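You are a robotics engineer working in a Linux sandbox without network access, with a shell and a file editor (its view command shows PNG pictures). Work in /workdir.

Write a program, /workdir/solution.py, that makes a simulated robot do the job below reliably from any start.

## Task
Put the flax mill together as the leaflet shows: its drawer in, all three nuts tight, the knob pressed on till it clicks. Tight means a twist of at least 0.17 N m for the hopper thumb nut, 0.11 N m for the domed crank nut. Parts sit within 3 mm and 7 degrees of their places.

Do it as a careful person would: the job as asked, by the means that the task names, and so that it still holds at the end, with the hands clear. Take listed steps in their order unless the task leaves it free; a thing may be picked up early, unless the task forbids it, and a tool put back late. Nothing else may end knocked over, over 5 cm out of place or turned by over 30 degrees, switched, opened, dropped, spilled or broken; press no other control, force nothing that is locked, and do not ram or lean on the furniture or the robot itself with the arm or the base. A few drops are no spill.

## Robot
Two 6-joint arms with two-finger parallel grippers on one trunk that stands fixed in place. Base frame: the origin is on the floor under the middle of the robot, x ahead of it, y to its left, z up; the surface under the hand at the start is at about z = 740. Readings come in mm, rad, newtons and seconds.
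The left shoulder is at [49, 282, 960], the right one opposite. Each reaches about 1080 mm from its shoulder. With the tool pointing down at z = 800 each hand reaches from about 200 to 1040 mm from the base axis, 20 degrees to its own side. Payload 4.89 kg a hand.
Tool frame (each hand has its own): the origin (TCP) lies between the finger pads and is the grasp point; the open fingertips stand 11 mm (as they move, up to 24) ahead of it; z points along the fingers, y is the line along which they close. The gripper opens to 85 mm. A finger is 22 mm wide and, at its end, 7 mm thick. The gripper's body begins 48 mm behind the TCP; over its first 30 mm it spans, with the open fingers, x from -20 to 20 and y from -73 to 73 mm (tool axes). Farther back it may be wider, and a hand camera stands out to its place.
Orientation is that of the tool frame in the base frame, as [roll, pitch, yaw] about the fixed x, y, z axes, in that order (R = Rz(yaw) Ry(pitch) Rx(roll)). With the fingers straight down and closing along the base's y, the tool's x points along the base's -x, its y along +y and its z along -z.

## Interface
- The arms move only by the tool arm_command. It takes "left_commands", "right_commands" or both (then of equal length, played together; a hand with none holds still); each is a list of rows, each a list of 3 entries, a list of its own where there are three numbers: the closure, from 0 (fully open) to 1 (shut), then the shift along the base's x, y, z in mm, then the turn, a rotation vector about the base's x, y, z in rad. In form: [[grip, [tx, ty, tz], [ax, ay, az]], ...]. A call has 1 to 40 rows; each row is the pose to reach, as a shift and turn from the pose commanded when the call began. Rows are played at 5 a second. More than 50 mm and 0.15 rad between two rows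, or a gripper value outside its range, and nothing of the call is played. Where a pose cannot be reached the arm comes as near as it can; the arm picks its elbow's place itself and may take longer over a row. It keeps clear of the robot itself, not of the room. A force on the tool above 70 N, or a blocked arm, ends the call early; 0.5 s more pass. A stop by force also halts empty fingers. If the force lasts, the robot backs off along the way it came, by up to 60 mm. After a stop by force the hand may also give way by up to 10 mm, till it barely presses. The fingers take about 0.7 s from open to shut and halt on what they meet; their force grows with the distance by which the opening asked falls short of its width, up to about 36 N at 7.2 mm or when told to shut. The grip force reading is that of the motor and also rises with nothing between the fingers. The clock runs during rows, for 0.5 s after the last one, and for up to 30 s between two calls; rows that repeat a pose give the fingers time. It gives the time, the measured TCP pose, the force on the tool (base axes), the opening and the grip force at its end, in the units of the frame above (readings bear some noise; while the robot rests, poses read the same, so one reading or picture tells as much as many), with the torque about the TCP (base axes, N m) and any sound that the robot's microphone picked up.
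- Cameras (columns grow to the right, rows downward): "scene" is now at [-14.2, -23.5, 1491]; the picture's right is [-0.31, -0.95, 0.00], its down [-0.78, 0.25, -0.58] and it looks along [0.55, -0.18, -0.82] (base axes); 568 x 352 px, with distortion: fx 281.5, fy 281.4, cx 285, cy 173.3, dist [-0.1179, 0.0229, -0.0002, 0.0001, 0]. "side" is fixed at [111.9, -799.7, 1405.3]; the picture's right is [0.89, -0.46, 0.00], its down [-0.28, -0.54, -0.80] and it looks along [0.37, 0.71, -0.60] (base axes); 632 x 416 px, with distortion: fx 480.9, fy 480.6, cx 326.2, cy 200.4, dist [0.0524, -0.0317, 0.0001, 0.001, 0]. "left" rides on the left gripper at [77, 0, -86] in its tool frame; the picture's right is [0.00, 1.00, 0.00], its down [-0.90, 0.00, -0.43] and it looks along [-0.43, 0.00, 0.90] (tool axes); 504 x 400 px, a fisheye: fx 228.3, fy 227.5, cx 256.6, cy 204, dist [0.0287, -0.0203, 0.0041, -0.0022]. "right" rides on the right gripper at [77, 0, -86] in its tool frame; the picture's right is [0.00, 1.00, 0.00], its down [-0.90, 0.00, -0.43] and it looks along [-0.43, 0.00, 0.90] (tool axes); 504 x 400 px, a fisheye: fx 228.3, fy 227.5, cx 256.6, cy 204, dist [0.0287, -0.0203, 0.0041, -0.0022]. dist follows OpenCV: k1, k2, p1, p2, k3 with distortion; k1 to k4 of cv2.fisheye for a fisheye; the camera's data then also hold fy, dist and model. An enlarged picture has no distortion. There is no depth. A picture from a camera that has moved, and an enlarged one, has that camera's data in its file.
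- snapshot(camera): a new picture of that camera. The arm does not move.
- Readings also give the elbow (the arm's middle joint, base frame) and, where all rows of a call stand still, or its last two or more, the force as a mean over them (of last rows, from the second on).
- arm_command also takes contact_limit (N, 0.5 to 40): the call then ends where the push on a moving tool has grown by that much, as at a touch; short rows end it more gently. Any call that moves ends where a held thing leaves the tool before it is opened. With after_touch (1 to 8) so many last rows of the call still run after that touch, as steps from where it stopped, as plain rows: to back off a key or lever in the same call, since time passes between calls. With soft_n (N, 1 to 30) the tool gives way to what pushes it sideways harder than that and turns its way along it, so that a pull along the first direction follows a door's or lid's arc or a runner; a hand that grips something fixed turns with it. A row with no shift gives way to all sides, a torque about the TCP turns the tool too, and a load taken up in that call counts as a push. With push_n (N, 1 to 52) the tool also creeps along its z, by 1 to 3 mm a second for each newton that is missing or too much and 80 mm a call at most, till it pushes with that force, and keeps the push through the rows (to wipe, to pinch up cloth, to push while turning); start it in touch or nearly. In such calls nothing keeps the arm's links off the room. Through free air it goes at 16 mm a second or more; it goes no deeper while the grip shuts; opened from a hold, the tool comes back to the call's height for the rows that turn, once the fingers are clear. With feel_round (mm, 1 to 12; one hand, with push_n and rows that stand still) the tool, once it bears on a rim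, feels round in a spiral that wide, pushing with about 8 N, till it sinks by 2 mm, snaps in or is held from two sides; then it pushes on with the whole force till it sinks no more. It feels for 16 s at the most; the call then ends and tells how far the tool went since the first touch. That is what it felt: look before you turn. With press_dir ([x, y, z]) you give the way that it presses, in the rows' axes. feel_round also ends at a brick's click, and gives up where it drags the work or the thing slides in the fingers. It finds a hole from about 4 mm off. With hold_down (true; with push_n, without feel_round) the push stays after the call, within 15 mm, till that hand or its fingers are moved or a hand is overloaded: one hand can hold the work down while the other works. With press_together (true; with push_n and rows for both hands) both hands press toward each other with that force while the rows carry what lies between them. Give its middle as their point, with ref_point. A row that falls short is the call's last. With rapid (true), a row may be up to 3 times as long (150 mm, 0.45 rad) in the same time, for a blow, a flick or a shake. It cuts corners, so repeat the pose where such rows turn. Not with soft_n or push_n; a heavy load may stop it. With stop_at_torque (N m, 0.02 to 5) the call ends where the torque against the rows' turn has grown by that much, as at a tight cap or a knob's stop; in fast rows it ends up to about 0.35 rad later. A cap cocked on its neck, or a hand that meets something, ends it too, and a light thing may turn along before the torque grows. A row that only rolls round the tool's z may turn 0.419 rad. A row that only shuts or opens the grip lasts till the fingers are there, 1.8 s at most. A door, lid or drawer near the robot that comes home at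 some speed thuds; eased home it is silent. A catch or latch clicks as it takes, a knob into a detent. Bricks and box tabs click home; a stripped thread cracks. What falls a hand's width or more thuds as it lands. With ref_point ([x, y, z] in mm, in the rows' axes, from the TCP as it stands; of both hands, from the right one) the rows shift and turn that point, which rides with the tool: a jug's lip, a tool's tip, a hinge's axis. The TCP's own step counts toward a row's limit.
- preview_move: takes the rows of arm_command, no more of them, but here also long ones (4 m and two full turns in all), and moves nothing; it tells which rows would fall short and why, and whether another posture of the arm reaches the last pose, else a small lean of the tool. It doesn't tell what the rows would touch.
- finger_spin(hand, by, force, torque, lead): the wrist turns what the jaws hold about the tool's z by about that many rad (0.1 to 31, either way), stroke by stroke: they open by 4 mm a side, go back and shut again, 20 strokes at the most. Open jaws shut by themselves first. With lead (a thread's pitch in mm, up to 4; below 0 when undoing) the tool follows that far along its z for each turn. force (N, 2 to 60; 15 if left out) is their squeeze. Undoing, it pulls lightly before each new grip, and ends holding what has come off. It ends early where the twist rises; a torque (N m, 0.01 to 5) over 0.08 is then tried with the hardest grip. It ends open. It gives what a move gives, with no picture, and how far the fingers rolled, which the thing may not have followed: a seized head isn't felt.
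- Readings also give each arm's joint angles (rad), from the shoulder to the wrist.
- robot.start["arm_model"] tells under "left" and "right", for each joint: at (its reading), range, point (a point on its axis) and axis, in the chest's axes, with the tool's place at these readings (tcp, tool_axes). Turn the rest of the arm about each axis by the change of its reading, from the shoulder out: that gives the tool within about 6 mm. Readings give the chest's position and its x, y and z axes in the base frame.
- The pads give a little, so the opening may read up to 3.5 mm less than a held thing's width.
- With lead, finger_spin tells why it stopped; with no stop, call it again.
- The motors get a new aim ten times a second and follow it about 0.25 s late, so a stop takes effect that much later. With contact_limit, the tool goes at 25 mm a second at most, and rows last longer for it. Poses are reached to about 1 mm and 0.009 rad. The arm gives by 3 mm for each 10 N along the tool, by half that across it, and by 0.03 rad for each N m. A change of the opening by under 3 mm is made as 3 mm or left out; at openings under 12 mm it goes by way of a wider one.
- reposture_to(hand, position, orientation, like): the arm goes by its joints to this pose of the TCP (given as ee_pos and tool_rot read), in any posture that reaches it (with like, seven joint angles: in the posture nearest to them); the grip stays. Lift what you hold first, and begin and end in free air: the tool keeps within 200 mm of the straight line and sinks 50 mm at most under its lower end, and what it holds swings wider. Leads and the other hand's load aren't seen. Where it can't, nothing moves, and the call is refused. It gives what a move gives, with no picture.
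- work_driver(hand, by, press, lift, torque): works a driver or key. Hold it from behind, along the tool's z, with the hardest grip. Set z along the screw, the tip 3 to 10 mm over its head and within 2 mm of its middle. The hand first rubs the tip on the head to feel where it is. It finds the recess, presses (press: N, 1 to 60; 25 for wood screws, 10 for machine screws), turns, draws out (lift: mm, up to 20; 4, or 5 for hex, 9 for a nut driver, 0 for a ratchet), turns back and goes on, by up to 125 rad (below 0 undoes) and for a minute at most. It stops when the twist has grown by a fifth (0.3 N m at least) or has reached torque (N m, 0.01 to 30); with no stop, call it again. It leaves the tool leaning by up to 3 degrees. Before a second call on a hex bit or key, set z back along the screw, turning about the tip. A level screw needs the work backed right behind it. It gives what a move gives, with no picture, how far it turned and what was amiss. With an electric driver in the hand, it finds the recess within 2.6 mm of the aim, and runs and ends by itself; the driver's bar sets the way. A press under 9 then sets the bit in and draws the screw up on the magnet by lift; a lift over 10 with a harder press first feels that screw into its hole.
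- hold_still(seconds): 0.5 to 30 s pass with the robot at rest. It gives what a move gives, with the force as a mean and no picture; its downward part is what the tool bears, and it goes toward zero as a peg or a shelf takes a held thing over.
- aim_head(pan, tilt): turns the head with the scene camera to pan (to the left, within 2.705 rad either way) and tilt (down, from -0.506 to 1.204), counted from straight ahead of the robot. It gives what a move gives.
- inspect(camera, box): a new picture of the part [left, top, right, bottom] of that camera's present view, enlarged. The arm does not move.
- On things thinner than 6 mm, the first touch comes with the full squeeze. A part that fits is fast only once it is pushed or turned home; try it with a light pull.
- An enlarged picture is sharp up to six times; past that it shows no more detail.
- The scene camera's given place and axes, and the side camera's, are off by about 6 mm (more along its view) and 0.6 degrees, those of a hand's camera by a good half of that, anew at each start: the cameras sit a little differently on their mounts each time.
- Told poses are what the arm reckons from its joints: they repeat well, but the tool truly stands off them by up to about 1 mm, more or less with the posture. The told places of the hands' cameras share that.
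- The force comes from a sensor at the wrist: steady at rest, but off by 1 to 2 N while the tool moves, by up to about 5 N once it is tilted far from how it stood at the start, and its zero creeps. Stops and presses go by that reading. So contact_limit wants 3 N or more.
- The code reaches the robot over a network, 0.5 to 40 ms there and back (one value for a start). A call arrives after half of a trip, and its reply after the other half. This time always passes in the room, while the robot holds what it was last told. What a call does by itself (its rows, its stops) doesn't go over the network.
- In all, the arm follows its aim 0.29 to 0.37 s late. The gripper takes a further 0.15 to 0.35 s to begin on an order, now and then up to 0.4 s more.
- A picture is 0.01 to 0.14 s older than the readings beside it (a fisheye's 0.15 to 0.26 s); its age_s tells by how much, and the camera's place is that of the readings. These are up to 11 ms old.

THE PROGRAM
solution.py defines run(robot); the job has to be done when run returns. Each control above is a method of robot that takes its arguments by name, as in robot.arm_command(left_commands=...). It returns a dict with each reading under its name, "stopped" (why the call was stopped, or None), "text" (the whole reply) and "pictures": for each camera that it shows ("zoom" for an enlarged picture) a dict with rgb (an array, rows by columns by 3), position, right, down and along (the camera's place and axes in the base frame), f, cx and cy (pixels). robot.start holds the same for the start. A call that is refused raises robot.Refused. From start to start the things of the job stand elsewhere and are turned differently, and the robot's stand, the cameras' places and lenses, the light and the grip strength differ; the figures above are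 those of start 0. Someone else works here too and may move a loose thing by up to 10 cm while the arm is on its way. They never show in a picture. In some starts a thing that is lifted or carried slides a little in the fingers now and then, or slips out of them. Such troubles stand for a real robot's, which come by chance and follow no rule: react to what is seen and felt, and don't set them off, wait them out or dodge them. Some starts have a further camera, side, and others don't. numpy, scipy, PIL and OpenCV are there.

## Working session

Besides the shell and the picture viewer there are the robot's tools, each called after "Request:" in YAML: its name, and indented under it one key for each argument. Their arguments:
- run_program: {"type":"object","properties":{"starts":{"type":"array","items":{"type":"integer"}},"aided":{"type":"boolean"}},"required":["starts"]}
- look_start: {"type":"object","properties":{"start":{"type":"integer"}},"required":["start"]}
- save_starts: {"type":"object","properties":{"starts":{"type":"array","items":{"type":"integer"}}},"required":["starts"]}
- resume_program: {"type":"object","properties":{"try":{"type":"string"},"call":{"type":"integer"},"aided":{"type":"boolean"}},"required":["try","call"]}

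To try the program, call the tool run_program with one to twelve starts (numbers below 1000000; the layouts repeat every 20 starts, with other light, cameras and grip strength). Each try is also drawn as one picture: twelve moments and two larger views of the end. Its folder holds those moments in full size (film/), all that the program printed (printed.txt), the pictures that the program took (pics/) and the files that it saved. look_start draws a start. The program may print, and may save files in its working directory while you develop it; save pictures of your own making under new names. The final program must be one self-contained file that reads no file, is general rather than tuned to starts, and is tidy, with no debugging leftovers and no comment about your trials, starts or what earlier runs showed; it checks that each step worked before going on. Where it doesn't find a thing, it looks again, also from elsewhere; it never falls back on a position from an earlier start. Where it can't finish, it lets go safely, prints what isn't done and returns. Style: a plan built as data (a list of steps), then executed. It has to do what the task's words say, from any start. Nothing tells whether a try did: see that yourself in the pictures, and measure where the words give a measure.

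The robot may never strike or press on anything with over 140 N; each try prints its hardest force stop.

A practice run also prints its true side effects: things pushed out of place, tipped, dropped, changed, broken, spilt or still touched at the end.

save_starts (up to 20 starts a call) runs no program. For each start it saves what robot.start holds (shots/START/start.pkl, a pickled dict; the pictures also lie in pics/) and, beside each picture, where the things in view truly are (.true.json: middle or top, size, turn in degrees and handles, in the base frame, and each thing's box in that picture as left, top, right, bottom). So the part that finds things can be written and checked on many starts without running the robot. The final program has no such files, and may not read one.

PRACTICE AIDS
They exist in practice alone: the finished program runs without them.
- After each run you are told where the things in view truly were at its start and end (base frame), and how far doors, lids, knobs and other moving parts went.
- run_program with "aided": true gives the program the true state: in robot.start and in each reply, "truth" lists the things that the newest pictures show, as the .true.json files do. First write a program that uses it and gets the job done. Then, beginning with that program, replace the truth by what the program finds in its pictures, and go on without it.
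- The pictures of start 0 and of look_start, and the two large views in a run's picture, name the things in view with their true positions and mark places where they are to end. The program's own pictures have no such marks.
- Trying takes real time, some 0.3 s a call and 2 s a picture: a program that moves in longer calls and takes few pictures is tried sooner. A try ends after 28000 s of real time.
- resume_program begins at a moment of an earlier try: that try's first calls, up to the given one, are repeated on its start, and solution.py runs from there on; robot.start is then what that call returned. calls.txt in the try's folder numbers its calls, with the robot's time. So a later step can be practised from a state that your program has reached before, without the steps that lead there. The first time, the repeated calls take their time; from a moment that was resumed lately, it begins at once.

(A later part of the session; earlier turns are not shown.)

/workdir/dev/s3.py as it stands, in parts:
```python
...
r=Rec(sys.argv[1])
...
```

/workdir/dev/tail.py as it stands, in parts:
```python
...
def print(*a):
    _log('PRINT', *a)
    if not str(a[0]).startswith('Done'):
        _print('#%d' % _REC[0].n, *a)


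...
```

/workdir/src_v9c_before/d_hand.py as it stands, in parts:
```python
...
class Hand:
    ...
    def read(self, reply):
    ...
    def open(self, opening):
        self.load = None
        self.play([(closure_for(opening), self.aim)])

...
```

View /workdir/runs/050_start1015/film.png

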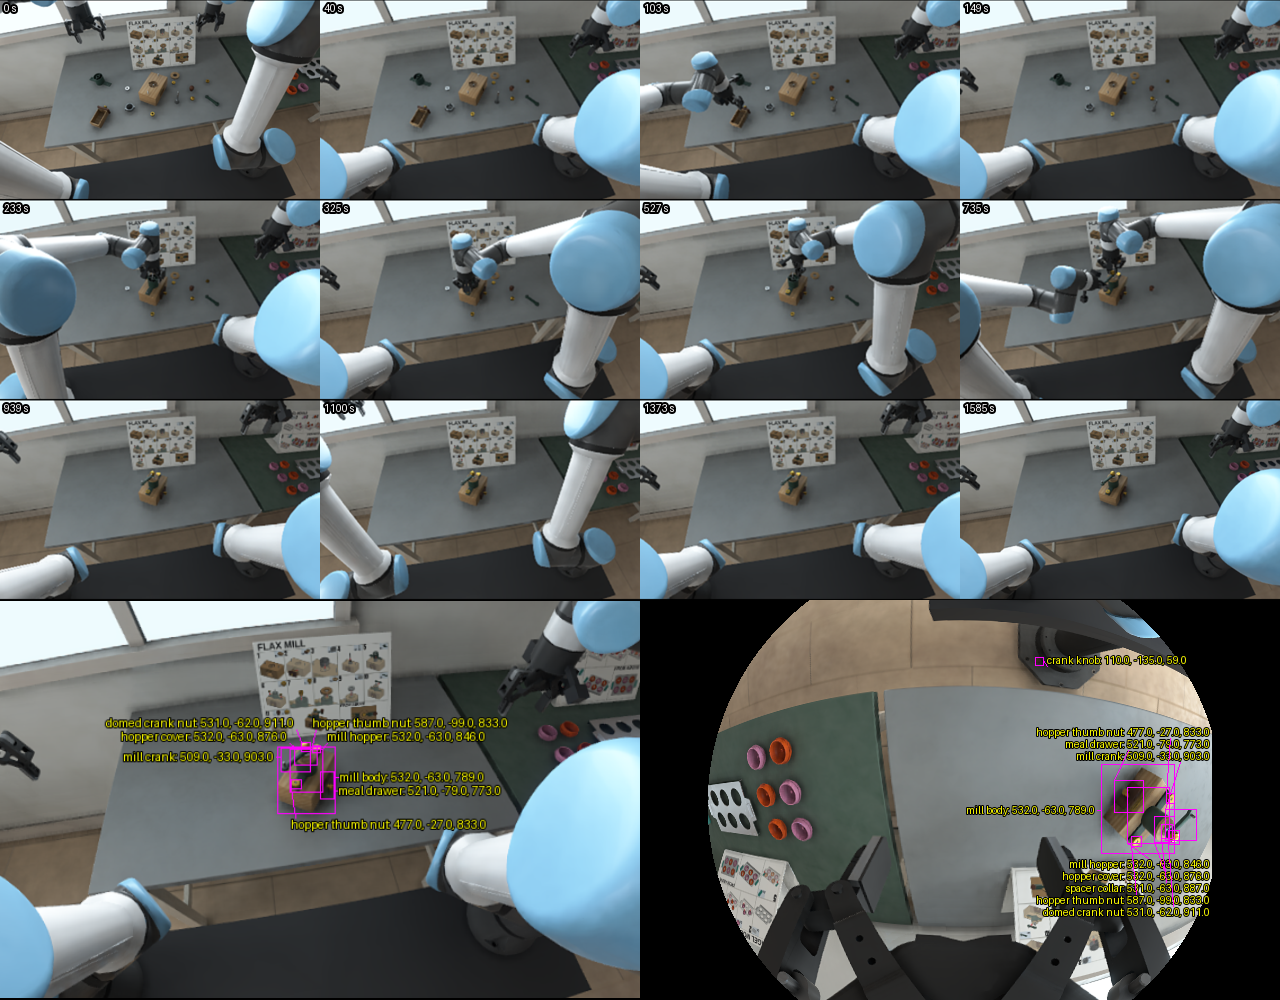

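View /workdir/runs/050_start1022/film.png

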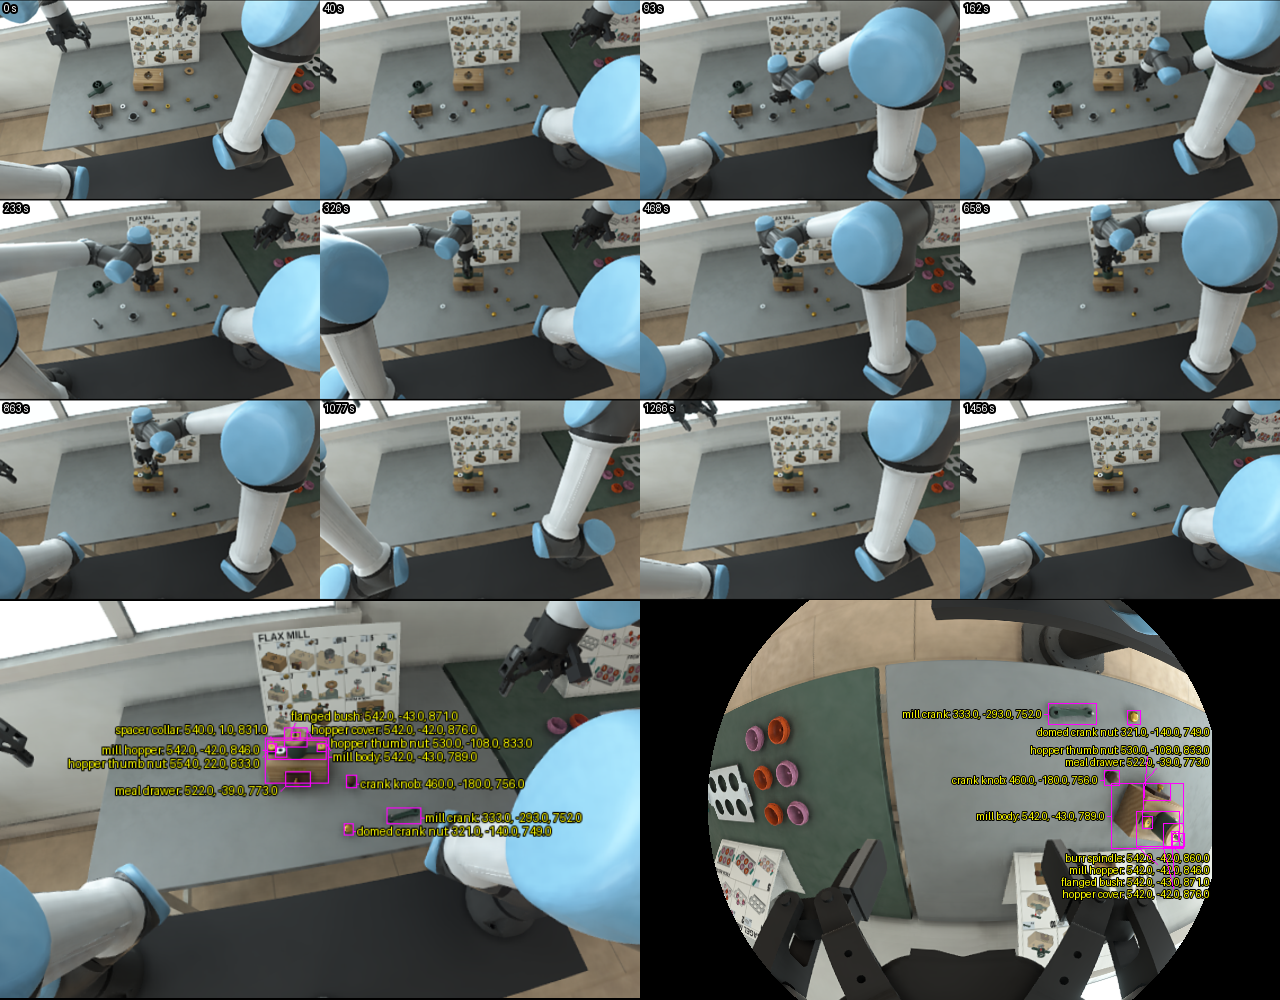

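```bash
cd /workdir; cat src/c_vision.py
```

```text
# ---------------------------------------------------------------- seeing

# A colour is a region of (log red/green, log green/blue), counted from the table's: a line
# between two ends, and how far from that line it may stray.
COLOURS = {
    'wood': ((0.15, 0.19), (0.26, 0.38), 0.05),
    'brass': ((0.15, 0.5), (0.3, 1.0), 0.1),
    'brown': ((0.2, 0.06), (0.42, 0.22), 0.05),
    'green': ((-0.12, 0.03), (-0.3, 0.11), 0.04),
    'steel': ((-0.02, -0.03), (0.03, 0.03), 0.05),
    'paper': ((0.0, 0.0), (0.07, 0.13), 0.06),
}
DIRECTIONS = 12


def chroma(colours):
    return -np.diff(colours, axis=-1)


def likeness(hues, colour):
    """From 0 to 1, how like a named colour the hues are."""
    a, b, stray = map(np.float32, COLOURS[colour])
    along = np.clip((hues - a) @ (b - a) / ((b - a) @ (b - a)), 0, 1)
    return np.exp(-0.5 * ((hues - a - along[..., None] * (b - a)) ** 2).sum(-1) / stray ** 2)


class Camera:
    """What is learnt of a hand's camera: how it truly sits on its mount, and its colour cast."""

    def __init__(self):
        self.mount, self.cast = np.eye(4), np.zeros(2, np.float32)


class View:
    """Enlarged pictures that a hand's camera took from one place, with what stood in its way."""

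    def __init__(self, camera, pictures, hiders):
        first = pictures[0]
        axes = Rotation.from_matrix(np.stack([first['right'], first['down'], first['along']], 1))
        self.camera, self.pictures, self.hiders = camera, pictures, hiders
        self.told = pose(first['position'], rot=axes.as_matrix())

    @property
    def frame(self):
        return self.told @ self.camera.mount

    @property
    def eye(self):
        return self.frame[:3, 3]

    def grain(self, point):
        """The size of a pixel at a point."""
        return max(apply(inv(self.frame), point)[2], 1.0) / np.median([p['f'] for p in self.pictures])

    def colours(self, points, step):
        """The log colours at a 2-D array of points about step apart, and which are in the pictures."""
        local = apply(inv(self.frame), points).astype(np.float32)
        rays = local[..., :2] / np.maximum(local[..., 2:], 1.0)
        total, weights = np.zeros(points.shape, np.float32), np.full(points.shape[:2], 1e-6, np.float32)
        for picture in self.pictures:
            size = np.float32(picture['rgb'].shape[1::-1])
            pixels = rays * np.float32(picture['f']) + np.float32([picture['cx'], picture['cy']])
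            weight = np.clip(np.minimum(pixels, size - 1 - pixels).min(-1), 0, None) ** 2
            if weight.any():
                blur = max(1.0, round(step * picture['f'] / max(np.median(local[..., 2]), 1.0)) / 2)
                logs = cv2.GaussianBlur(np.log(picture['rgb'].astype(np.float32) + 12), (0, 0), blur)
                seen = cv2.remap(logs, pixels, None, cv2.INTER_CUBIC, borderMode=cv2.BORDER_REPLICATE)
                total += seen * weight[..., None]
                weights += weight
        return total / weights[..., None], weights > 0.01

    def flattened(self, points, height):
        """Where points seem to lie on a level plane."""
        eye = self.eye
        return eye[:2] + (points[..., :2] - eye[:2]) * (eye[2] - height) / np.maximum(eye[2] - points[..., 2:], 20)

    def edges(self, shape, frame, others):
        """The points, tangents and solids of a shape's edges that nothing hides."""
        rows, owner = shape.edges(apply(inv(frame), self.eye))
        rows = carried(frame, rows)
        seen = visible(rows[:, 0], self.eye, [(shape, frame), *others, *self.hiders])
        return rows[seen, 0], rows[seen, 1], owner[seen]


class Chart:
    """A view drawn on a level plane, as from straight above: rows run along x, columns along y."""

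    def __init__(self, view, low, high, height, step):
        self.view, self.low, self.height, self.step = view, np.array(low, float), height, step
        x, y = np.meshgrid(*[np.arange(a, b + step, step) for a, b in zip(low, high)], indexing='ij')
        self.places = np.stack([x, y, 0 * x + height], -1)
        colours, covered = view.colours(self.places, step)
        self.known = cv2.erode(covered.astype(np.uint8), np.ones((7, 7))) > 0
        self.hues = chroma(colours) - view.camera.cast
        colours = cv2.GaussianBlur(colours, (0, 0), 0.7)
        dx, dy = cv2.Sobel(colours, -1, 0, 1) / 8, cv2.Sobel(colours, -1, 1, 0) / 8
        self.xx, self.xy, self.yy = [(a * b).sum(2) * self.known for a, b in ((dx, dx), (dx, dy), (dy, dy))]
        self.slope = np.sqrt(self.xx + self.yy)

    def cells(self, points):
        return np.round((self.view.flattened(points, self.height) - self.low) / self.step).astype(np.int32)

    def covered_by(self, bodies):
        """The cells in which (shape, pose) pairs show."""
        mask = np.zeros(self.known.shape, np.uint8)
        for shape, frame in bodies:
            for k in set(shape.owner):
                corners = self.cells(apply(frame, shape.points[shape.owner == k]))[:, ::-1]
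                cv2.fillConvexPoly(mask, cv2.convexHull(corners), 1)
        return cv2.dilate(mask, np.ones((2 * max(2, round(4 / self.step)) + 1,) * 2)) > 0

    def evidence(self, colours):
        """For each colour and direction, how clearly each cell shows such an edge of that colour."""
        a = np.arange(DIRECTIONS, dtype=np.float32)[:, None, None] * np.float32(pi / DIRECTIONS)
        across = np.sqrt(abs(self.xx * np.cos(a) ** 2 + self.xy * np.sin(2 * a) + self.yy * np.sin(a) ** 2))
        sharp = np.maximum(across - np.roll(across, DIRECTIONS // 2, 0), 0)
        sharp /= cv2.dilate(self.slope, np.ones((5, 5))) + 0.025
        span = np.ones((2 * max(2, int(1.2 / self.step)) + 1,) * 2)
        return np.stack([sharp * (0.15 + 0.85 * cv2.dilate(likeness(self.hues, c), span)) for c in colours])


def scan(views, shape, frames, reach, step, others=(), taken=()):
    """The best score, from 0 to 1, and pose among the frames shifted level by up to reach.

    The others may hide the shape; what the taken ones cover in a picture is no evidence."""
    n = int(np.ceil(reach / step))
    shifts = np.arange(-n, n + 1) * step
    colours = sorted({s.colour for s in shape.solids})
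    colour_of = np.array([colours.index(s.colour) for s in shape.solids])
    totals = np.zeros((len(frames), len(shifts), len(shifts)), np.float32)
    counts = np.zeros_like(totals)
    height = apply(frames[0], shape.middle)[2]
    most = 0
    for view in views:
        edges = [view.edges(shape, frame, others) for frame in frames]
        points = np.vstack([e[0] for e in edges])
        if not len(points):
            continue
        corners = np.array([[-1, -1, 0], [1, 1, 0]])[:, None] * (n + 6) * step
        flat = view.flattened(points + corners, height)
        chart = Chart(view, flat[0].min(0), flat[1].max(0), height, step)
        usable = chart.known & ~chart.covered_by([*taken, *view.hiders] if taken else [])
        if not usable.any():
            continue
        evidence = chart.evidence(colours) * usable
        most = max(most, len(points) / len(frames))
        for total, count, (points, tangents, owner) in zip(totals, counts, edges):
            run = view.flattened(points + 0.1 * tangents, height) - view.flattened(points, height)
            way = np.round(np.arctan2(run[:, 0], -run[:, 1]) * DIRECTIONS / pi).astype(int) % DIRECTIONS
            cells = chart.cells(points[:, None] + np.outer(shifts, [1, 1, 0]))
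            rows, columns = cells[:, :, None, 0], cells[:, None, :, 1]
            total += evidence[colour_of[owner, None, None], way[:, None, None], rows, columns].sum(0)
            count += usable[rows, columns].sum(0)
    scores = totals / (np.maximum((counts + counts.mean(0)) / 2, 0.6 * most) + 0.1 * most + 3)
    k, i, j = np.unravel_index(scores.argmax(), scores.shape)
    return float(scores[k, i, j]), shift(shifts[i], shifts[j]) @ frames[k]


def nearest_edges(view, points, normals, reach, step):
    """How far along its normal each point lies from an edge in the picture, and how sure that is."""
    t = np.arange(-np.ceil(reach / step) - 1.5, np.ceil(reach / step) + 1.6, 0.5) * step
    colours, covered = view.colours(points[:, None] + t[:, None] * normals[:, None], step)
    slope, t = norm(colours[:, 2:] - colours[:, :-2], axis=2), t[2:-2]
    before, here, after = slope[:, :-2], slope[:, 1:-1], slope[:, 2:]
    merit = (here > before) * (here >= after) * here / (here + 0.04) * np.exp(-1.4 * (t / reach) ** 2)
    best = np.arange(len(points)), merit.argmax(1)
    a, b, c = before[best], here[best], after[best]
    offset = t[best[1]] + step * np.clip(0.25 * (a - c) / np.minimum(a - 2 * b + c, -1e-9), -0.5, 0.5)
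    return offset, (merit[best] > 0) * covered.all(1) * np.clip((b - 0.008) / (b + 0.04), 0, 1)


def nudge(amounts):
    return shift(*amounts[:3]) @ turn(*amounts[3:])


def refine(views, shape, frame, play, reaches, others=(), pivot=None, mount_play=np.zeros(6)):
    """The pose near a frame at which a shape's edges lie best on those in the pictures.

    The plays tell how far the shape, and the camera on its mount, may shift along and turn about
    their axes; the shape's are those of the pivot, if given. The camera is corrected in place."""
    pivot = frame if pivot is None else pivot
    offside = inv(pivot) @ frame
    stiffness = np.diag(1 / (np.r_[play, mount_play] + 1e-6) ** 2)
    moved = np.zeros(12)
    for reach in reaches:
        rows = []
        for view in views:
            points, tangents, owner = view.edges(shape, frame, others)
            if len(points):
                grain = view.grain(points.mean(0))
                normals = unit(np.cross(tangents, points - view.eye))
                offset, sure = nearest_edges(view, points, normals, max(reach, 2 * grain), grain)
                effects = []
                for origin, sign in ((pivot, 1), (view.frame, -1)):
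                    n = sign * normals @ origin[:3, :3]
                    effects += [n, np.cross(apply(inv(origin), points), n)]
                spread = np.full(len(points), max(0.35 * reach, 0.8 * grain))
                rows.append(np.column_stack(effects + [offset, sure * shape.trust[owner], spread]))
        if not rows:
            break
        effect, (offset, sure, spread) = np.vstack(rows)[:, :12], np.vstack(rows)[:, 12:].T
        change = np.zeros(12)
        for _ in range(6):
            weighted = effect.T * sure / (1 + ((offset - effect @ change) / spread) ** 2) ** 2 / (3 * spread) ** 2
            change = np.linalg.solve(weighted @ effect + stiffness, weighted @ offset - stiffness @ moved)
        moved += change
        pivot = pivot @ nudge(change[:6])
        frame = pivot @ offside
        if np.any(mount_play):
            views[0].camera.mount = views[0].camera.mount @ nudge(change[6:])
    return frame


def match(views, shape, frame, reach, swing, others=(), taken=(), finest=None, pivot=None):
    """The score and pose of a shape within a level reach of a frame, and a swing about its middle or a pivot."""
    grain = finest or max(0.25, 1.2 * min(v.grain(frame[:3, 3]) for v in views))
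    step = max(grain, shape.radius / 35, reach / 45)
    swing = min(swing, shape.period / 2)
    while True:
        angle = min(1.6 * step / shape.radius, 0.15)
        n = int(swing / angle + 0.5)
        frames = [turn_about(frame, a * angle, pivot or shape.middle) for a in range(-n, n + 1)]
        score, frame = scan(views, shape, frames, reach, step, others, taken)
        if step <= grain and reach <= 4 * step:
            return score, frame
        reach, swing, step = 1.5 * step, min(swing, 1.2 * angle), max(step / 2.5, grain)


def best_of(found):
    """The best of some (score, pose) pairs."""
    return max(found, key=lambda pair: pair[0], default=(0, None))


def calibrate(views, shape, frame):
    """Corrects the mount of the views' camera on a shape that stands on the table; gives its pose."""
    camera, terms, seeming = views[0].camera, [], []
    low = min(views, key=lambda v: v.eye[2])
    rise = max(range(-12, 13, 4), key=lambda z: match([low], shape, shift(z=z) @ frame, 18, 0.05, finest=1.0)[0])
    camera.mount = camera.mount @ shift(*-rise * low.frame[2, :3])
    for view in views:
        seeming.append(match([view], shape, frame, 18, 0.05, finest=1.0)[1])
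        top = apply(frame, [0, 0, shape.high[2]]) - view.eye
        axes, level = view.frame[:3, :3], np.c_[np.eye(2), -top[:2] / top[2]]
        terms.append(np.c_[20 * np.eye(2), -4 * level @ axes, -0.008 * level @ np.cross(axes.T, top).T])
    terms, offsets = np.vstack(terms), np.concatenate([(f - frame)[:2, 3] for f in seeming])
    answer = np.linalg.solve(terms.T @ terms + np.eye(8), terms.T @ offsets)
    camera.mount = camera.mount @ nudge(np.r_[4 * answer[2:5], 0.008 * answer[5:]])
    frame = pose(frame[:3, 3] + np.r_[20 * answer[:2], 0], rot=seeming[0][:3, :3])
    return refine(views, shape, frame, (5, 5, 0, 0, 0, 0.05), (2.5, 2, 1.5, 1.5, 1, 1, 0.8, 0.6, 0.5, 0.4),
                  mount_play=(4, 4, 5, 0.01, 0.01, 0.01))


class Survey:
    """Views of the table from high up: where it is bare, and where a thing may lie."""

    LOW, HIGH, STEP = np.array([120.0, -720.0]), np.array([1000.0, 720.0]), 3.0

    def __init__(self, views):
        self.views = views
        self.charts = [Chart(v, self.LOW, self.HIGH, TABLE, self.STEP) for v in views]
        for chart in self.charts:
            chart.known &= ~chart.covered_by(chart.view.hiders)
        plain = np.any([c.known & (likeness(c.hues, 'steel') > 0.8) & (c.slope < 0.03) for c in self.charts], axis=0)
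        plain = cv2.morphologyEx(plain.astype(np.uint8), cv2.MORPH_OPEN, np.ones((5, 5)))
        _, labels, sizes, _ = cv2.connectedComponentsWithStats(plain, connectivity=4)
        self.bare = labels == 1 + np.argmax(np.r_[sizes[1:, cv2.CC_STAT_AREA], 0])
        top = np.zeros(plain.shape, np.uint8)
        if self.bare.any():
            cv2.fillConvexPoly(top, cv2.convexHull(cv2.findNonZero(self.bare.astype(np.uint8))), 1)
        self.inland = cv2.distanceTransform(np.pad(top, 1), cv2.DIST_L2, 5)[1:-1, 1:-1] * self.STEP

    def from_edge(self, points):
        """How far inside the table's edge points lie."""
        cells = np.round((points[..., :2] - self.LOW) / self.STEP).astype(int)
        cells = np.clip(cells, 0, np.array(self.inland.shape) - 1)
        return self.inland[cells[..., 0], cells[..., 1]]

    def spots(self, shape, taken, most):
        """The likeliest places of a shape's middle, going by its colour alone."""
        colour, found = shape.solids[0].colour, []
        for chart in self.charts:
            cue = likeness(chart.hues, colour) * (chart.known & (self.inland > 6) & ~chart.covered_by(taken))
            if colour == 'steel':
                cue *= np.clip(chart.slope / 0.05 - 0.5, 0, 1)
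            cue = cv2.GaussianBlur(cue.astype(np.float32), (0, 0), 0.55 * shape.radius / self.STEP)
            eye = chart.view.eye
            for i, j in np.argwhere((cue == cv2.dilate(cue, np.ones((5, 5)))) & (cue > 0.06)):
                found.append((cue[i, j], eye + (chart.places[i, j] - eye) * (1 - shape.middle[2] / (eye[2] - TABLE))))
        spots = []
        for _, place in sorted(found, key=lambda f: -f[0]):
            if all(norm(place - other) > 8 + 0.3 * shape.radius for other in spots):
                spots.append(place)
        return spots[:most]

    def nearest(self, place):
        """The views that look down on a place steeply enough, or else the steepest."""
        slant = [norm((v.eye - place)[:2]) / (v.eye - place)[2] for v in self.views]
        return [v for v, s in zip(self.views, slant) if s <= max(0.65, min(slant))]

    def test(self, thing, place, taken):
        """The score and pose of a thing with its middle near a place."""
        found = []
        for shape, laid in thing.postures:
            reach, swing = 8 + 0.4 * max(shape.radius, shape.high[2] / 2), pi * (shape.radius > 40 or thing.fallen)
            frame = shift(*place[:2] - shape.middle[:2], TABLE)
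            score, frame = match(self.nearest(place), shape, frame, reach, swing, taken=taken)
            found.append((score, frame @ laid))
        return best_of(found)
```

```bash
cd /workdir; python3 - <<'E'
import glob,re,collections
by=collections.OrderedDict()
for f in sorted(glob.glob('runs/*/printed.txt')):
    run=f.split('/')[1]
    t=open(f).read()
    if 'Done: find the parts' not in t: continue
    drops=re.findall(r'Trying to ([^:]*): the (.*?) has left the fingers',t)
    by.setdefault(run[:3],[]).append((run[9:],[d[1] for d in drops],'Not done' in t, 'take the hands away.' in t and 'Done: take the hands' in t))
for b,rs in by.items():
    if len(rs)>2 or any(r[1] for r in rs):
        print(b,len(rs),'drops',sum(len(r[1]) for r in rs),'fails',sum(r[2] for r in rs),[(r[0],r[1],'FAIL' if r[2] else '') for r in rs if r[1] or r[2]])
E
```

```text
045 12 drops 3 fails 0 [('1006', ['hopper'], ''), ('1010', ['thumb nut', 'thumb nut'], '')]
050 12 drops 11 fails 2 [('1015', ['knob'], 'FAIL'), ('1016', ['spindle', 'spindle', 'hopper', 'thumb nut', 'bush', 'bush', 'bush'], ''), ('1018', ['thumb nut'], ''), ('1021', ['domed nut'], ''), ('1022', ['collar'], 'FAIL')]
```

```bash
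cd /workdir; cat dev/tail.py; cat src/a_geometry.py; ls dev
```

```text
# ================================================================ DEV TAIL
import pickle, time, base64, zlib, traceback, sys, faulthandler, resource
_LOGF = open('log.txt', 'w')
faulthandler.enable(_LOGF)
np.set_printoptions(precision=1, suppress=True, linewidth=200)
RESUME = None
STOP_AFTER = None
_NAME = {'mill body': 'body', 'meal drawer': 'drawer', 'burr ring': 'ring', 'burr spindle': 'spindle', 'mill hopper': 'hopper', 'flanged bush': 'bush', 'hopper cover': 'cover', 'spacer collar': 'collar', 'mill crank': 'crank', 'hopper thumb nut': 'thumb nut', 'domed crank nut': 'domed nut', 'crank knob': 'knob', 'leaflet': 'leaflet'}
_OFF = {'crank': shift(-35.3), 'drawer': shift(y=-32), 'leaflet': turn(z=pi / 2) @ shift(-96.5)}
_LOG, _CALLS, _JOB, _TRUTH = [], [], [], {}


def _log(*a):
    _LOGF.write(' '.join(str(x) for x in a) + '\n')
    _LOGF.flush()


def _fmt(F):
    return 'None' if F is None else '%s y%.1f t%.1f' % (F[:3, 3], np.degrees(yaw_of(F)), np.degrees(tilt_of(F)))


def _state(job, full=False):
    names = {id(t): n for n, t in job.things.items()}
    s = {'things': {n: {k: v for k, v in vars(t).items()} for n, t in job.things.items()}, 'hands': []}
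    for h in job.hands:
        d = {k: v for k, v in vars(h).items() if k not in ('robot', 'lens', 'camera', 'load', 'text', 'arm')}
        d.update(_load=names.get(id(h.load)), _cam=dict(vars(h.camera)))
        s['hands'].append(d)
    s['job'] = {k: v for k, v in vars(job).items() if k not in ('hands', 'things', 'leaflet', 'body', 'survey', 'robot', 'refusal', 'drawer', 'crank', 'knob', 'turner')}
    s['turner'] = job.turner and job.turner.side
    if full and job.survey is not None:
        s['inland'] = np.minimum(job.survey.inland, 255).astype(np.uint8)
    return pickle.loads(pickle.dumps(s))


def _restore(job, s, readings=False):
    for n, d in s['things'].items():
        vars(job.things[n]).update(d)
    for h, d in zip(job.hands, s['hands']):
        vars(h).update({k: v for k, v in d.items() if k[0] != '_' and (readings or k not in ('tool', 'opening', 'force', 'torque'))})
        h.load = job.things.get(d['_load'])
        vars(h.camera).update(d['_cam'])
    vars(job).update(s['job'])
    job.turner = next((h for h in job.hands if h.side == s.get('turner')), None)
    if 'inland' in s:
        job.survey = Survey.__new__(Survey)
        job.survey.inland = s['inland'].astype(float)


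def _vs(thing):
    if thing.frame is None:
        return thing.kind + ' None'
    out = '%s %s' % (thing.kind, _fmt(thing.frame))
    ts = _TRUTH.get(thing.kind)
    if ts:
        Fs = [(pose(t['centre'][:2] + [t['foot_top_z'][0]], np.radians(t['yaw'])) @ _OFF.get(thing.kind, np.eye(4)), t) for t in ts[1]]
        F, t = min(Fs, key=lambda f: apart(f[0], thing.frame))
        per = thing.shape.period
        out += ' ERR %s y%.1f tt%s%s' % ((thing.frame - F)[:3, 3], np.degrees(wrap(yaw_of(thing.frame) - yaw_of(F), per)) if per else 0, t.get('tilt'), '' if ts[0] == _REC[0].n else ' (old)')
    return out


def _truehold(h):
    ts = h.load and _TRUTH.get(h.load.kind)
    if not ts:
        return ''
    t = min(ts[1], key=lambda t: norm(np.array(t['centre']) - h.tool[:3, 3]))
    return 'HOLD %s' % apply(inv(h.tool), t['centre'])


class _Recorder:
    def __init__(s, robot, first):
        s._r, s.start, s.Refused, s.n, s.cpu = robot, robot.start, robot.Refused, first, time.process_time()
        s.clock = robot.start['clock']

    def __getattr__(s, name):
        def call(**kw):
            s.n += 1
            where = '>'.join(f.name for f in traceback.extract_stack()[:-1] if f.name not in ('call', 'run', 'w', 'play', '<module>', '<listcomp>', '<genexpr>', 'pictures', 'act', 'carry_out', 'move', 'look', 'use', 'fetch', 'put_on', 'start_drawer', 'get_bearings') and f.filename == _FILE)
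            state = _state(_JOB[0]) if name == 'inspect' else None
            cpu = time.process_time() - s.cpu
            try:
                r = getattr(s._r, name)(**kw)
            except s.Refused as e:
                _log('#%d' % s.n, where, 'REFUSED', e)
                s.n -= 1
                raise
            s.cpu = time.process_time()
            s.clock = r.get('clock', s.clock)
            light = {k: v for k, v in r.items() if k not in ('pictures', 'text', 'arm_model')}
            light['pictures'] = {c: {k: v for k, v in p.items() if k != 'rgb'} for c, p in (r.get('pictures') or {}).items()}
            _CALLS.append((s.n, name, where, kw, light, state))
            t = r.get('truth') or []
            t = t.get('things', t) if isinstance(t, dict) else t
            if name == 'inspect':
                for k in set(x['name'] for x in t if x['name'] in _NAME):
                    _TRUTH[_NAME[k]] = (s.n, [x for x in t if x['name'] == k])
            line = '#%d t%.0f%s %s' % (s.n, s.clock, ' cpu%.0f' % cpu if cpu > 3 else '', where)
            if name == 'preview_move':
                if 'short' in r['text']:
                    _log(line, r['text'][:150])
                return r
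            if name == 'inspect':
                _log(line, 'PIC', kw['camera'][0], kw['box'])
                return r
            for side in ('left', 'right'):
                if side + '_commands' in kw or kw.get('hand') == side:
                    T = pose(r[side + '_ee_pos'], rot=Rotation.from_euler('xyz', r[side + '_tool_rot']).as_matrix())
                    line += ' %s%d %s y%.0f o%.1f F%s T%s' % (side[0].upper(), len(kw.get(side + '_commands', [])), T[:3, 3], np.degrees(yaw_of(T)), r[side + '_opening'], np.array(r[side + '_ft_force']), np.array2string(np.array(r[side + '_torque']), precision=2))
            line += ''.join(' %s=%s' % (k[:7], v) for k, v in kw.items() if not k.endswith('_commands'))
            extra = [l for l in r['text'].split('\n') if l and not l.startswith(('left_', 'right_', 'chest', 'head ', 'clock', 'truth', 'left joints allow', 'right joints allow'))]
            _log(line, ' | '.join(extra).replace(' hand)', ')').replace('stopped in row', 'STOP').replace('the force on the tool changed by as much as was asked', 'TOUCH').replace("; the commanded pose now lies on the row's line, as far along as the tool got", '')[:260])
            return r
        return call


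_REC, _FILE = [], _log.__code__.co_filename


def _after(cls, name, what):
    if not hasattr(cls, name):
        return
    f = getattr(cls, name)

    def w(self, *a, **k):
        r = f(self, *a, **k)
        _log('   =', name, what(self, r, *a))
        return r
    setattr(cls, name, w)


def _scored(name):
    f = globals()[name]

    def w(*a, **k):
        r = f(*a, **k)
        if len(a[0]) == 1 and len(a[0][0].pictures) == 1:
            _log('     ', name, next((n for n, s in SHAPES.items() if s is a[1]), 'mill'), '%.2f' % r[0], 'moved', (r[1] - a[2])[:3, 3])
        return r
    globals()[name] = w


_scored('match')
_after(Bench, 'find_mill', lambda s, r, *a: '%s MB %d' % (r, resource.getrusage(resource.RUSAGE_SELF).ru_maxrss // 1024))
_after(Bench, 'sight', lambda s, r, h, t, *a: '%s %s' % (r, _vs(t)))
_after(Bench, 'sight_mill', lambda s, r, *a: _vs(s.body))
_after(Bench, 'sight_load', lambda s, r, h, *a: '%s %s' % (_vs(h.load), _truehold(h)))
_after(Bench, 'pick', lambda s, r, h, t, *a: '%s score %.2f %s %s' % (r, h.pictured_score, _vs(t), _truehold(h)))
_after(Bench, 'set_up_camera', lambda s, r, h: '%s mount %s %s %s' % (np.round(100 * r), h.camera.mount[:3, 3], Rotation.from_matrix(h.camera.mount[:3, :3]).as_rotvec(degrees=True), _vs(s.body)))
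_after(Bench, 'look_round', lambda s, r, *a: '\n' + '\n'.join('        ' + _vs(t) for t in s.things.values()))
_FOUND, _best_of = [[]], best_of


def best_of(found):
    _FOUND[0] = list(found)
    return _best_of(_FOUND[0])


_after(Bench, 'examine', lambda s, r, t: '%s %s' % (sorted([round(float(f[0]), 2) for f in _FOUND[0]])[::-1][:4], _vs(t)))
_after(Job, 'is_seated', lambda s, r, h, t, *a: '%s %s' % (r, _vs(t)))
_after(Job, 'inspect_host', lambda s, r, h, host, *a: _vs(host))


class _Stop(BaseException):
    pass


_run, _Job, _print = run, Job, print


def print(*a):
    _log('PRINT', *a)
    if not str(a[0]).startswith('Done'):
        _print('#%d' % _REC[0].n, *a)


def run(robot):
    global PLAN
    resume = pickle.loads(zlib.decompress(base64.b64decode(RESUME))) if RESUME else None
    rec = _Recorder(robot, resume['call'] if resume else 0)
    _REC.append(rec)
    if resume:
        rec.start = dict(resume['start'], **{k: v for k, v in robot.start.items() if k not in ('pictures', 'arm_model')})
    start = {k: v for k, v in rec.start.items() if k != 'pictures'}
    start['pictures'] = {c: dict(p, rgb=np.zeros(p['rgb'].shape, np.uint8)) for c, p in rec.start['pictures'].items() if c in ('left', 'right')}
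    init, states, last = Job.__init__, {}, [None]

    def w(self, r):
        init(self, r)
        _JOB.append(self)
        if resume:
            _restore(self, resume['state'])
    Job.__init__ = w

    def wrapped(k, step):
        def act(job, *a):
            if k not in states:
                states[k] = {'call': rec.n, 'state': _state(job, True), 'step': k}
            if STOP_AFTER is not None and k > STOP_AFTER:
                raise _Stop()
            _log('STEP', k, step.what)
            last[0] = k
            return step.action(job, *a)
        return Step(**dict(vars(step), action=act))
    first = resume['step'] if resume else 0
    PLAN = [wrapped(k, s) if k >= first else Step(**dict(vars(s), action=lambda *a: None)) for k, s in enumerate(PLAN)]
    try:
        _run(rec)
    except _Stop:
        pass
    except Exception:
        _log(traceback.format_exc())
        _print(traceback.format_exc()[-700:])
    finally:
        _print('last step', last[0], 'calls', rec.n, 'clock', rec.clock, 'MB', resource.getrusage(resource.RUSAGE_SELF).ru_maxrss // 1024)
        open('rec.pkl', 'wb').write(zlib.compress(pickle.dumps({'calls': _CALLS, 'states': states, 'start': start})))
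"""Puts the flax mill together as its leaflet shows.

Every part has a model made of simple solids. The models are matched to the edges in the hand
cameras' pictures, and they also tell what a hand would touch. Lengths are in mm, angles in rad.
"""
from contextlib import suppress
from copy import copy
from dataclasses import dataclass
from functools import lru_cache, partial
from itertools import islice, product, takewhile

import cv2
import numpy as np
from numpy import pi
from numpy.linalg import inv, norm
from scipy.optimize import linear_sum_assignment
from scipy.spatial.transform import Rotation

TABLE = 740.0


# ---------------------------------------------------------------- poses

def pose(xyz=(0, 0, 0), yaw=0.0, rot=None):
    """A 4 x 4 pose from a place and either a turn about z or a rotation matrix."""
    out = np.eye(4)
    c, s = np.cos(yaw), np.sin(yaw)
    out[:3, :3] = [[c, -s, 0], [s, c, 0], [0, 0, 1]] if rot is None else rot
    out[:3, 3] = xyz
    return out


def shift(x=0.0, y=0.0, z=0.0):
    return pose([x, y, z])


def turn(x=0.0, y=0.0, z=0.0):
    return pose(rot=Rotation.from_rotvec([x, y, z]).as_matrix())


def apply(frame, points):
    return np.asarray(points, float) @ frame[:3, :3].T + frame[:3, 3]


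def carried(frame, rows):
    """Rows of a point and some directions, moved by a pose."""
    rows = rows @ frame[:3, :3].T
    rows[:, 0] += frame[:3, 3]
    return rows


def unit(v):
    return v / (norm(v, axis=-1, keepdims=True) + 1e-12)


def wrap(angle, period=2 * pi):
    return (angle + period / 2) % period - period / 2


def yaw_of(frame):
    return np.arctan2(-frame[0, 1], frame[1, 1])


def tilt_of(frame):
    return np.arccos(np.clip(frame[2, 2], -1, 1))


def turn_about(frame, angle, point=(0, 0, 0)):
    """A pose turned about the upright through one of its own points."""
    centre = shift(*apply(frame, point))
    return centre @ turn(z=angle) @ inv(centre) @ frame


def apart(a, b):
    """How far two poses lie from each other, seen from above."""
    return norm(a[:2, 3] - b[:2, 3])


DOWN = turn(y=pi)


# ---------------------------------------------------------------- solids

class Solid:
    """A piece of a shape. A hollow one is cut out of the pieces before it in its group.
    Trust is how well its edges mark its place in a picture: rounded ones do so poorly."""

    def __init__(self, colour, frame, hollow, trust):
        self.colour, self.frame, self.back = colour, frame, inv(frame)
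        self.hollow, self.trust, self.group = hollow, trust, 0

    def placed(self, frame, group):
        other = copy(self)
        other.frame, other.back, other.group = frame @ self.frame, inv(frame @ self.frame), group
        return other

    def outline(self, eye):
        return np.zeros((0, 2, 3))


class Lathe(Solid):
    """A solid of revolution, given by its (radius, height) corners from the bottom up.

    A corner with a third entry is smooth: it shows only where it is the outline."""

    def __init__(self, colour, corners, frame=np.eye(4), hollow=False, trust=1.0):
        super().__init__(colour, frame, hollow, trust)
        self.r, self.z = np.array([c[:2] for c in corners], float).T
        self.sharp = [len(c) == 2 for c in corners]

    def gap(self, points):
        x, y, z = np.moveaxis(apply(self.back, points), -1, 0)
        ends = np.maximum(self.z[0] - z, z - self.z[-1])
        return np.maximum(np.hypot(x, y) - np.interp(z, self.z, self.r), ends)

    def edges(self):
        """Rows of point, tangent and the normals of the two faces there, and which are sharp."""
        dr, dz = np.diff(np.r_[0, self.r, 0]), np.diff(np.r_[self.z[0], self.z, self.z[-1]])
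        rows, sharp = [], []
        for k, (r, z) in enumerate(zip(self.r, self.z)):
            a = np.linspace(0, 2 * pi, 4 * int(3.5 + r * 0.6), endpoint=False) + 0.03
            c, s, one = np.cos(a), np.sin(a), np.ones(len(a))
            faces = [np.c_[dz[j] * c, dz[j] * s, -dr[j] * one] for j in (k, k + 1)]
            rows.append(np.stack([np.c_[r * c, r * s, z * one], np.c_[-s, c, 0 * one]] + faces, 1))
            sharp += [self.sharp[k]] * len(a)
        return np.vstack(rows), np.array(sharp)

    def outline(self, eye):
        """Rows of point and tangent where the sides turn away from an eye."""
        e = apply(self.back, eye)
        away, bearing = max(np.hypot(e[0], e[1]), 1e-6), np.arctan2(e[1], e[0])
        rows = [super().outline(eye)]
        for r0, z0, dr, dz in zip(self.r, self.z, np.diff(self.r), np.diff(self.z)):
            c = (dz * r0 - dr * (z0 - e[2])) / (max(dz, 1e-6) * away)
            if abs(c) < 1 and dz > 1.5 and not self.hollow:
                n = int(np.hypot(dr, dz) * away / norm(e) / 1.5) + 1
                t = (np.arange(n)[:, None] + 0.5) / n
                for a in (bearing + np.arccos(c), bearing - np.arccos(c)):
                    side = np.array([dr * np.cos(a), dr * np.sin(a), dz])
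                    foot = np.array([r0 * np.cos(a), r0 * np.sin(a), z0])
                    rows.append(np.stack([foot + t * side, 0 * t + unit(side)], 1))
        return np.vstack(rows)


class Block(Solid):
    """A box, given by its spans along x, y and z."""

    def __init__(self, colour, x, y, z, frame=np.eye(4), hollow=False, trust=1.0):
        super().__init__(colour, frame, hollow, trust)
        self.low, self.high = np.array([x, y, z], float).T

    def gap(self, points):
        p = apply(self.back, points)
        out = np.maximum(self.low - p, p - self.high)
        return np.maximum(np.maximum(out[..., 0], out[..., 1]), out[..., 2])

    def edges(self):
        rows, size, axis = [], self.high - self.low, np.eye(3)
        for k, a, b in product(range(3), (0, 1), (0, 1)):
            n = int(np.sqrt(size[k] * 5)) + 1
            t = np.outer((np.arange(n) + 1) / (n + 1), axis[k]) + a * axis[k - 1] + b * axis[k - 2]
            directions = axis[k], axis[k - 1] * (a - 0.5), axis[k - 2] * (b - 0.5)
            rows.append(np.stack([self.low + t * size] + [0 * t + d for d in directions], 1))
        rows = np.vstack(rows)
        return rows, np.ones(len(rows), bool)


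class Shape:
    """Solids added to, or hollowed out of, each other. It looks the same after a turn by period."""

    def __init__(self, *solids, period=0.0):
        self.solids, self.period = solids, period
        edges = [s.edges() for s in solids]
        rows = np.vstack([carried(s.frame, e[0]) for s, e in zip(solids, edges)])
        sharp = np.concatenate([e[1] for e in edges])
        owner = np.repeat(np.arange(len(solids)), [len(e[1]) for e in edges])
        u = unit(np.cross(rows[:, 1], [0.31, 0.47, 0.83]))
        a = np.arange(16)[:, None, None] * pi / 8
        filled = self.contains(rows[:, 0] + 0.15 * (np.cos(a) * u + np.sin(a) * np.cross(rows[:, 1], u))).sum(0)
        real = (filled > 0) & (filled < 16) & (~sharp | (abs(filled - 8) > 1))
        self.rows, self.sharp, self.owner = rows[real], sharp[real], owner[real]
        self.trust = np.array([s.trust for s in solids])
        self.points = self.rows[:, 0]
        self.low, self.high = self.points.min(0), self.points.max(0)
        self.middle = (self.low + self.high) / 2
        self.radius = norm((self.points - self.middle)[:, :2], axis=1).max()

    def contains(self, points):
        inside = {s.group: False for s in self.solids}
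        for s in self.solids:
            within = s.gap(points) <= 0
            inside[s.group] = inside[s.group] & ~within if s.hollow else inside[s.group] | within
        return np.any(list(inside.values()), axis=0)

    def near(self, points, margin):
        """Which points lie within a margin of the box round the shape."""
        return np.all((points > self.low - margin) & (points < self.high + margin), axis=-1)

    def gap(self, points, enough):
        """How near the points come to the shape, its hollows filled; at most enough."""
        points = points[self.near(points, enough)]
        return min(s.gap(points).min(initial=enough) for s in self.solids if not s.hollow)

    def edges(self, eye):
        """Rows of point and tangent of what would be an edge to an eye, and each row's solid."""
        facing = np.einsum('nk,nfk->nf', eye - self.points, self.rows[:, 2:]) > 0
        shown = (self.sharp | (facing[:, 0] != facing[:, 1])) & (self.trust[self.owner] > 0)
        outlines = [carried(s.frame, s.outline(eye)) for s in self.solids]
        owner = np.repeat(np.arange(len(outlines)), [len(o) for o in outlines])
        return np.vstack([self.rows[shown, :2]] + outlines), np.r_[self.owner[shown], owner]


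def joined(bodies, period=2 * pi):
    """One shape out of (shape, pose) pairs."""
    return Shape(*[s.placed(frame, k) for k, (shape, frame) in enumerate(bodies) for s in shape.solids], period=period)


RAY = np.r_[0.9, 1.6, 2.5:12:1.5, 12:40:2.5, 40:260:4]


def visible(points, eye, bodies):
    """Which of the points an eye sees past the (shape, pose) pairs."""
    seen = np.ones(len(points), bool)
    for shape, frame in bodies:
        back = inv(frame)
        local = apply(back, points[seen])
        probes = local[:, None] + RAY[:, None] * unit(apply(back, eye) - local)[:, None]
        hit = shape.near(probes, 1.0)
        if hit.any():
            hit[hit] = shape.contains(probes[hit])
            seen[seen] = ~hit.any(1)
    return seen


def clearance(movers, bodies, enough=15.0):
    """The least gap between two lists of (shape, pose) pairs; at most enough."""
    least = enough
    for (a, frame_a), (b, frame_b) in product(movers, bodies):
        size = (norm(a.high - a.low) + norm(b.high - b.low)) / 2
        if norm(apply(frame_a, a.middle) - apply(frame_b, b.middle)) < size + least:
            least = b.gap(apply(inv(frame_b) @ frame_a, a.points), least)
            least = a.gap(apply(inv(frame_a) @ frame_b, b.points), least)
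    return least
b1.pkl
b1.py
b2.py
base.py
build.py
cam3R.pkl
cases.pkl
e.py
e1.py
e10.py
e11.py
e12.py
e13.py
e14.py
e15.py
e2.py
e3.py
e4.py
e5.py
e6.py
e7.py
e8.py
e81.py
e82.py
e83.py
e84.py
e9.py
ed.py
ex.py
fin.py
g1.py
g10.py
g11.py
g12.py
g2.py
g3.py
g4.py
g5.py
g6.py
g7.py
g8.out
g8.pkl
g8.py
g8_old.pkl
g9.py
h1.py
h2.py
hull.py
k1.py
k2.py
l1.py
l2.py
l3.py
layouts.py
lg.py
m1.py
m2.py
m3.py
m4.py
m5.py
m6.pkl
m6.py
m7.py
m8.pkl
m8.py
m9.py
meas.py
mem.py
mont.py
off.py
p1.py
p2.py
p3.py
p4.py
pm.py
prog.py
r1.py
rec.py
s1.py
s2.py
s3.py
s4.py
s5.py
s6.py
s7.py
shapes.py
sheet.py
sl.py
solution_final_33a7.py
t1.py
t2.py
t3.py
t4.py
t5.py
tail.py
v1.py
v2.py
v3.py
v4.py
v5.py
x_drop.py
x_fast.py
x_hold.py
x_lev.py
x_prev.py
x_pull.py
x_show.py
```

```bash
cd /workdir; python3 - <<'E'
import glob,re,collections
by=collections.OrderedDict()
for f in sorted(glob.glob('runs/*/printed.txt')):
    run=f.split('/')[1]
    t=open(f).read()
    drops=re.findall(r'the ([a-z ]*?) has left the fingers',t)
    ask=len(re.findall('askew',t))
    by.setdefault(run[:3],[]).append((run[9:],drops,'Not done' in t,ask))
for b,rs in by.items():
    if len(rs)>2:
        print(b,len(rs),'drops',sum(len(r[1]) for r in rs),'fails',sum(r[2] for r in rs),'askew',sum(r[3] for r in rs),[(r[0],r[1],'FAIL' if r[2] else '') for r in rs if r[1] or r[2]])
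E
cat dev/sl.py; cat dev/x_drop.py; cat dev/s3.py
```

```text
017 6 drops 0 fails 0 askew 0 []
018 3 drops 0 fails 2 askew 0 [('3', [], 'FAIL'), ('5', [], 'FAIL')]
020 10 drops 2 fails 5 askew 2 [('0', [], 'FAIL'), ('19', ['crank'], 'FAIL'), ('7', [], 'FAIL'), ('8', [], 'FAIL'), ('9', ['domed nut'], 'FAIL')]
027 10 drops 9 fails 0 askew 0 [('19', ['hopper'], ''), ('20', ['drawer', 'thumb nut'], ''), ('22', ['domed nut', 'domed nut'], ''), ('25', ['cover'], ''), ('30', ['crank'], ''), ('9', ['ring', 'hopper'], '')]
029 4 drops 1 fails 0 askew 0 [('11', ['domed nut'], '')]
031 4 drops 0 fails 0 askew 0 []
032 9 drops 5 fails 2 askew 0 [('43', ['thumb nut', 'collar'], 'FAIL'), ('51', [], 'FAIL'), ('53', ['hopper', 'collar'], ''), ('55', ['cover'], '')]
038 12 drops 3 fails 1 askew 1 [('60', [], 'FAIL'), ('62', ['cover'], ''), ('70', ['thumb nut', 'crank'], '')]
044 12 drops 5 fails 0 askew 0 [('101', ['drawer'], ''), ('102', ['collar'], ''), ('91', ['spindle'], ''), ('92', ['spindle'], ''), ('99', ['thumb nut'], '')]
045 12 drops 3 fails 0 askew 0 [('1006', ['hopper'], ''), ('1010', ['thumb nut', 'thumb nut'], '')]
050 12 drops 11 fails 2 askew 0 [('1015', ['knob'], 'FAIL'), ('1016', ['spindle', 'spindle', 'hopper', 'thumb nut', 'bush', 'bush', 'bush'], ''), ('1018', ['thumb nut'], ''), ('1021', ['domed nut'], ''), ('1022', ['collar'], 'FAIL')]
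"""natural slips and how they ended"""
import glob,re,sys,os
for d in sorted(glob.glob('/workdir/runs/0*')):
    if not os.path.exists(d+'/log.txt') or os.path.basename(d)[:3]<sys.argv[1]: continue
    L=open(d+'/log.txt').read().split('\n'); last=''
    for i,l in enumerate(L):
        if l.startswith('#'): last=l
        m=re.search(r'PRINT.*the (.*?) (has left the fingers|sits askew)',l)
        if m:
            k=m.group(1); nx=[x for x in L[i:] if x.startswith('        '+k+' ')][:2 if k=='thumb nut' else 1]
            pos=re.search(r'[LR]\d+ (\[.*?\])',last)
            print(os.path.basename(d),last.split()[0],last.split()[2][-28:],k,m.group(2)[:8],pos and pos.group(1),'->',[re.sub(r' +',' ',re.sub(r' y\S+ t\S+ ERR.* tt',' tt',x.strip()[len(k):])) for x in nx])

import random


def _true_tilt(job, hand, thing):
    hand.look(thing.middle, 60)
    ts = _TRUTH.get(thing.kind)
    return min(ts[1], key=lambda t: norm(np.array(t['centre']) - thing.middle))['tilt']


def drop(job, name, state):
    thing = job.things[name]
    rnd = random.Random(int(job.body.frame[0, 3] * 100) + len(name) * 7 + ord(name[0]))
    if not state:
        hand = job.fetch(thing, job.body.middle, lambda hand, hold: 0)
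        tool, = job.first_reached(hand, zip(job.free_spots(hand)))
        pitch = rnd.uniform(0.5, 0.95) * rnd.choice((-1, 1))
        goal = hand.lifted(tool @ turn(y=pitch), TABLE + rnd.uniform(15, 70))
        if not (hand.can_work_at(goal) and job.first_reached(hand, [(goal,)])):
            goal = hand.lifted(tool @ turn(y=-pitch), TABLE + rnd.uniform(15, 70))
        job.travel(hand, job.above(hand, tool))
        job.travel(hand, job.above(hand, goal))
        hand.move(job.cleared(hand, goal))
        state.append(1)
        hand.open(hand.opening + 25)
        thing.frame, thing.fallen = None, True
        hand.move(job.above(hand, hand.aim), rest=3)
        raise Trouble('DROPPED ' + name)
    hand = job.fetch(thing, job.body.middle, lambda hand, hold: 0)
    _print('RESULT', name, 'tilt', _true_tilt(job, hand, thing))
    job.put_down(hand)


PLAN = PLAN[:1] + [Step('drop ' + n, drop, (n, [])) for n in ('domed nut', 'thumb nut', 'bush', 'knob', 'collar', 'cover', 'ring', 'spindle', 'crank', 'hopper', 'drawer')]
ATTEMPTS = 6
_run0 = _run


def _run(robot):
    job = Job(robot)
    for k, step in enumerate(PLAN):
        for attempt in range(ATTEMPTS):
            try:
                if attempt:
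                    job.start_afresh(attempt)
                step.action(job, *step.details)
                break
            except (Trouble, robot.Refused) as trouble:
                _log('PRINT', trouble) if 'DROPPED' in str(trouble) else print(f'{step.what}: {trouble}.')
        else:
            _print('FAILED', step.what)
            job.let_go()
            lost = job.things[step.details[0]]
            if lost.frame is None:
                del job.things[step.details[0]]
from rec import *
import sys
r=Rec(sys.argv[1])
ims=[]
for n in map(int,sys.argv[2:]):
    p=r.pic(n); im=cv2.resize((255*(p['rgb'][...,::-1]/255.)**0.8).astype(np.uint8),(330,330),interpolation=cv2.INTER_AREA)
    ims.append(label(im.copy(),n))
sheet(ims,'/workdir/pics/s3.png',4)
```

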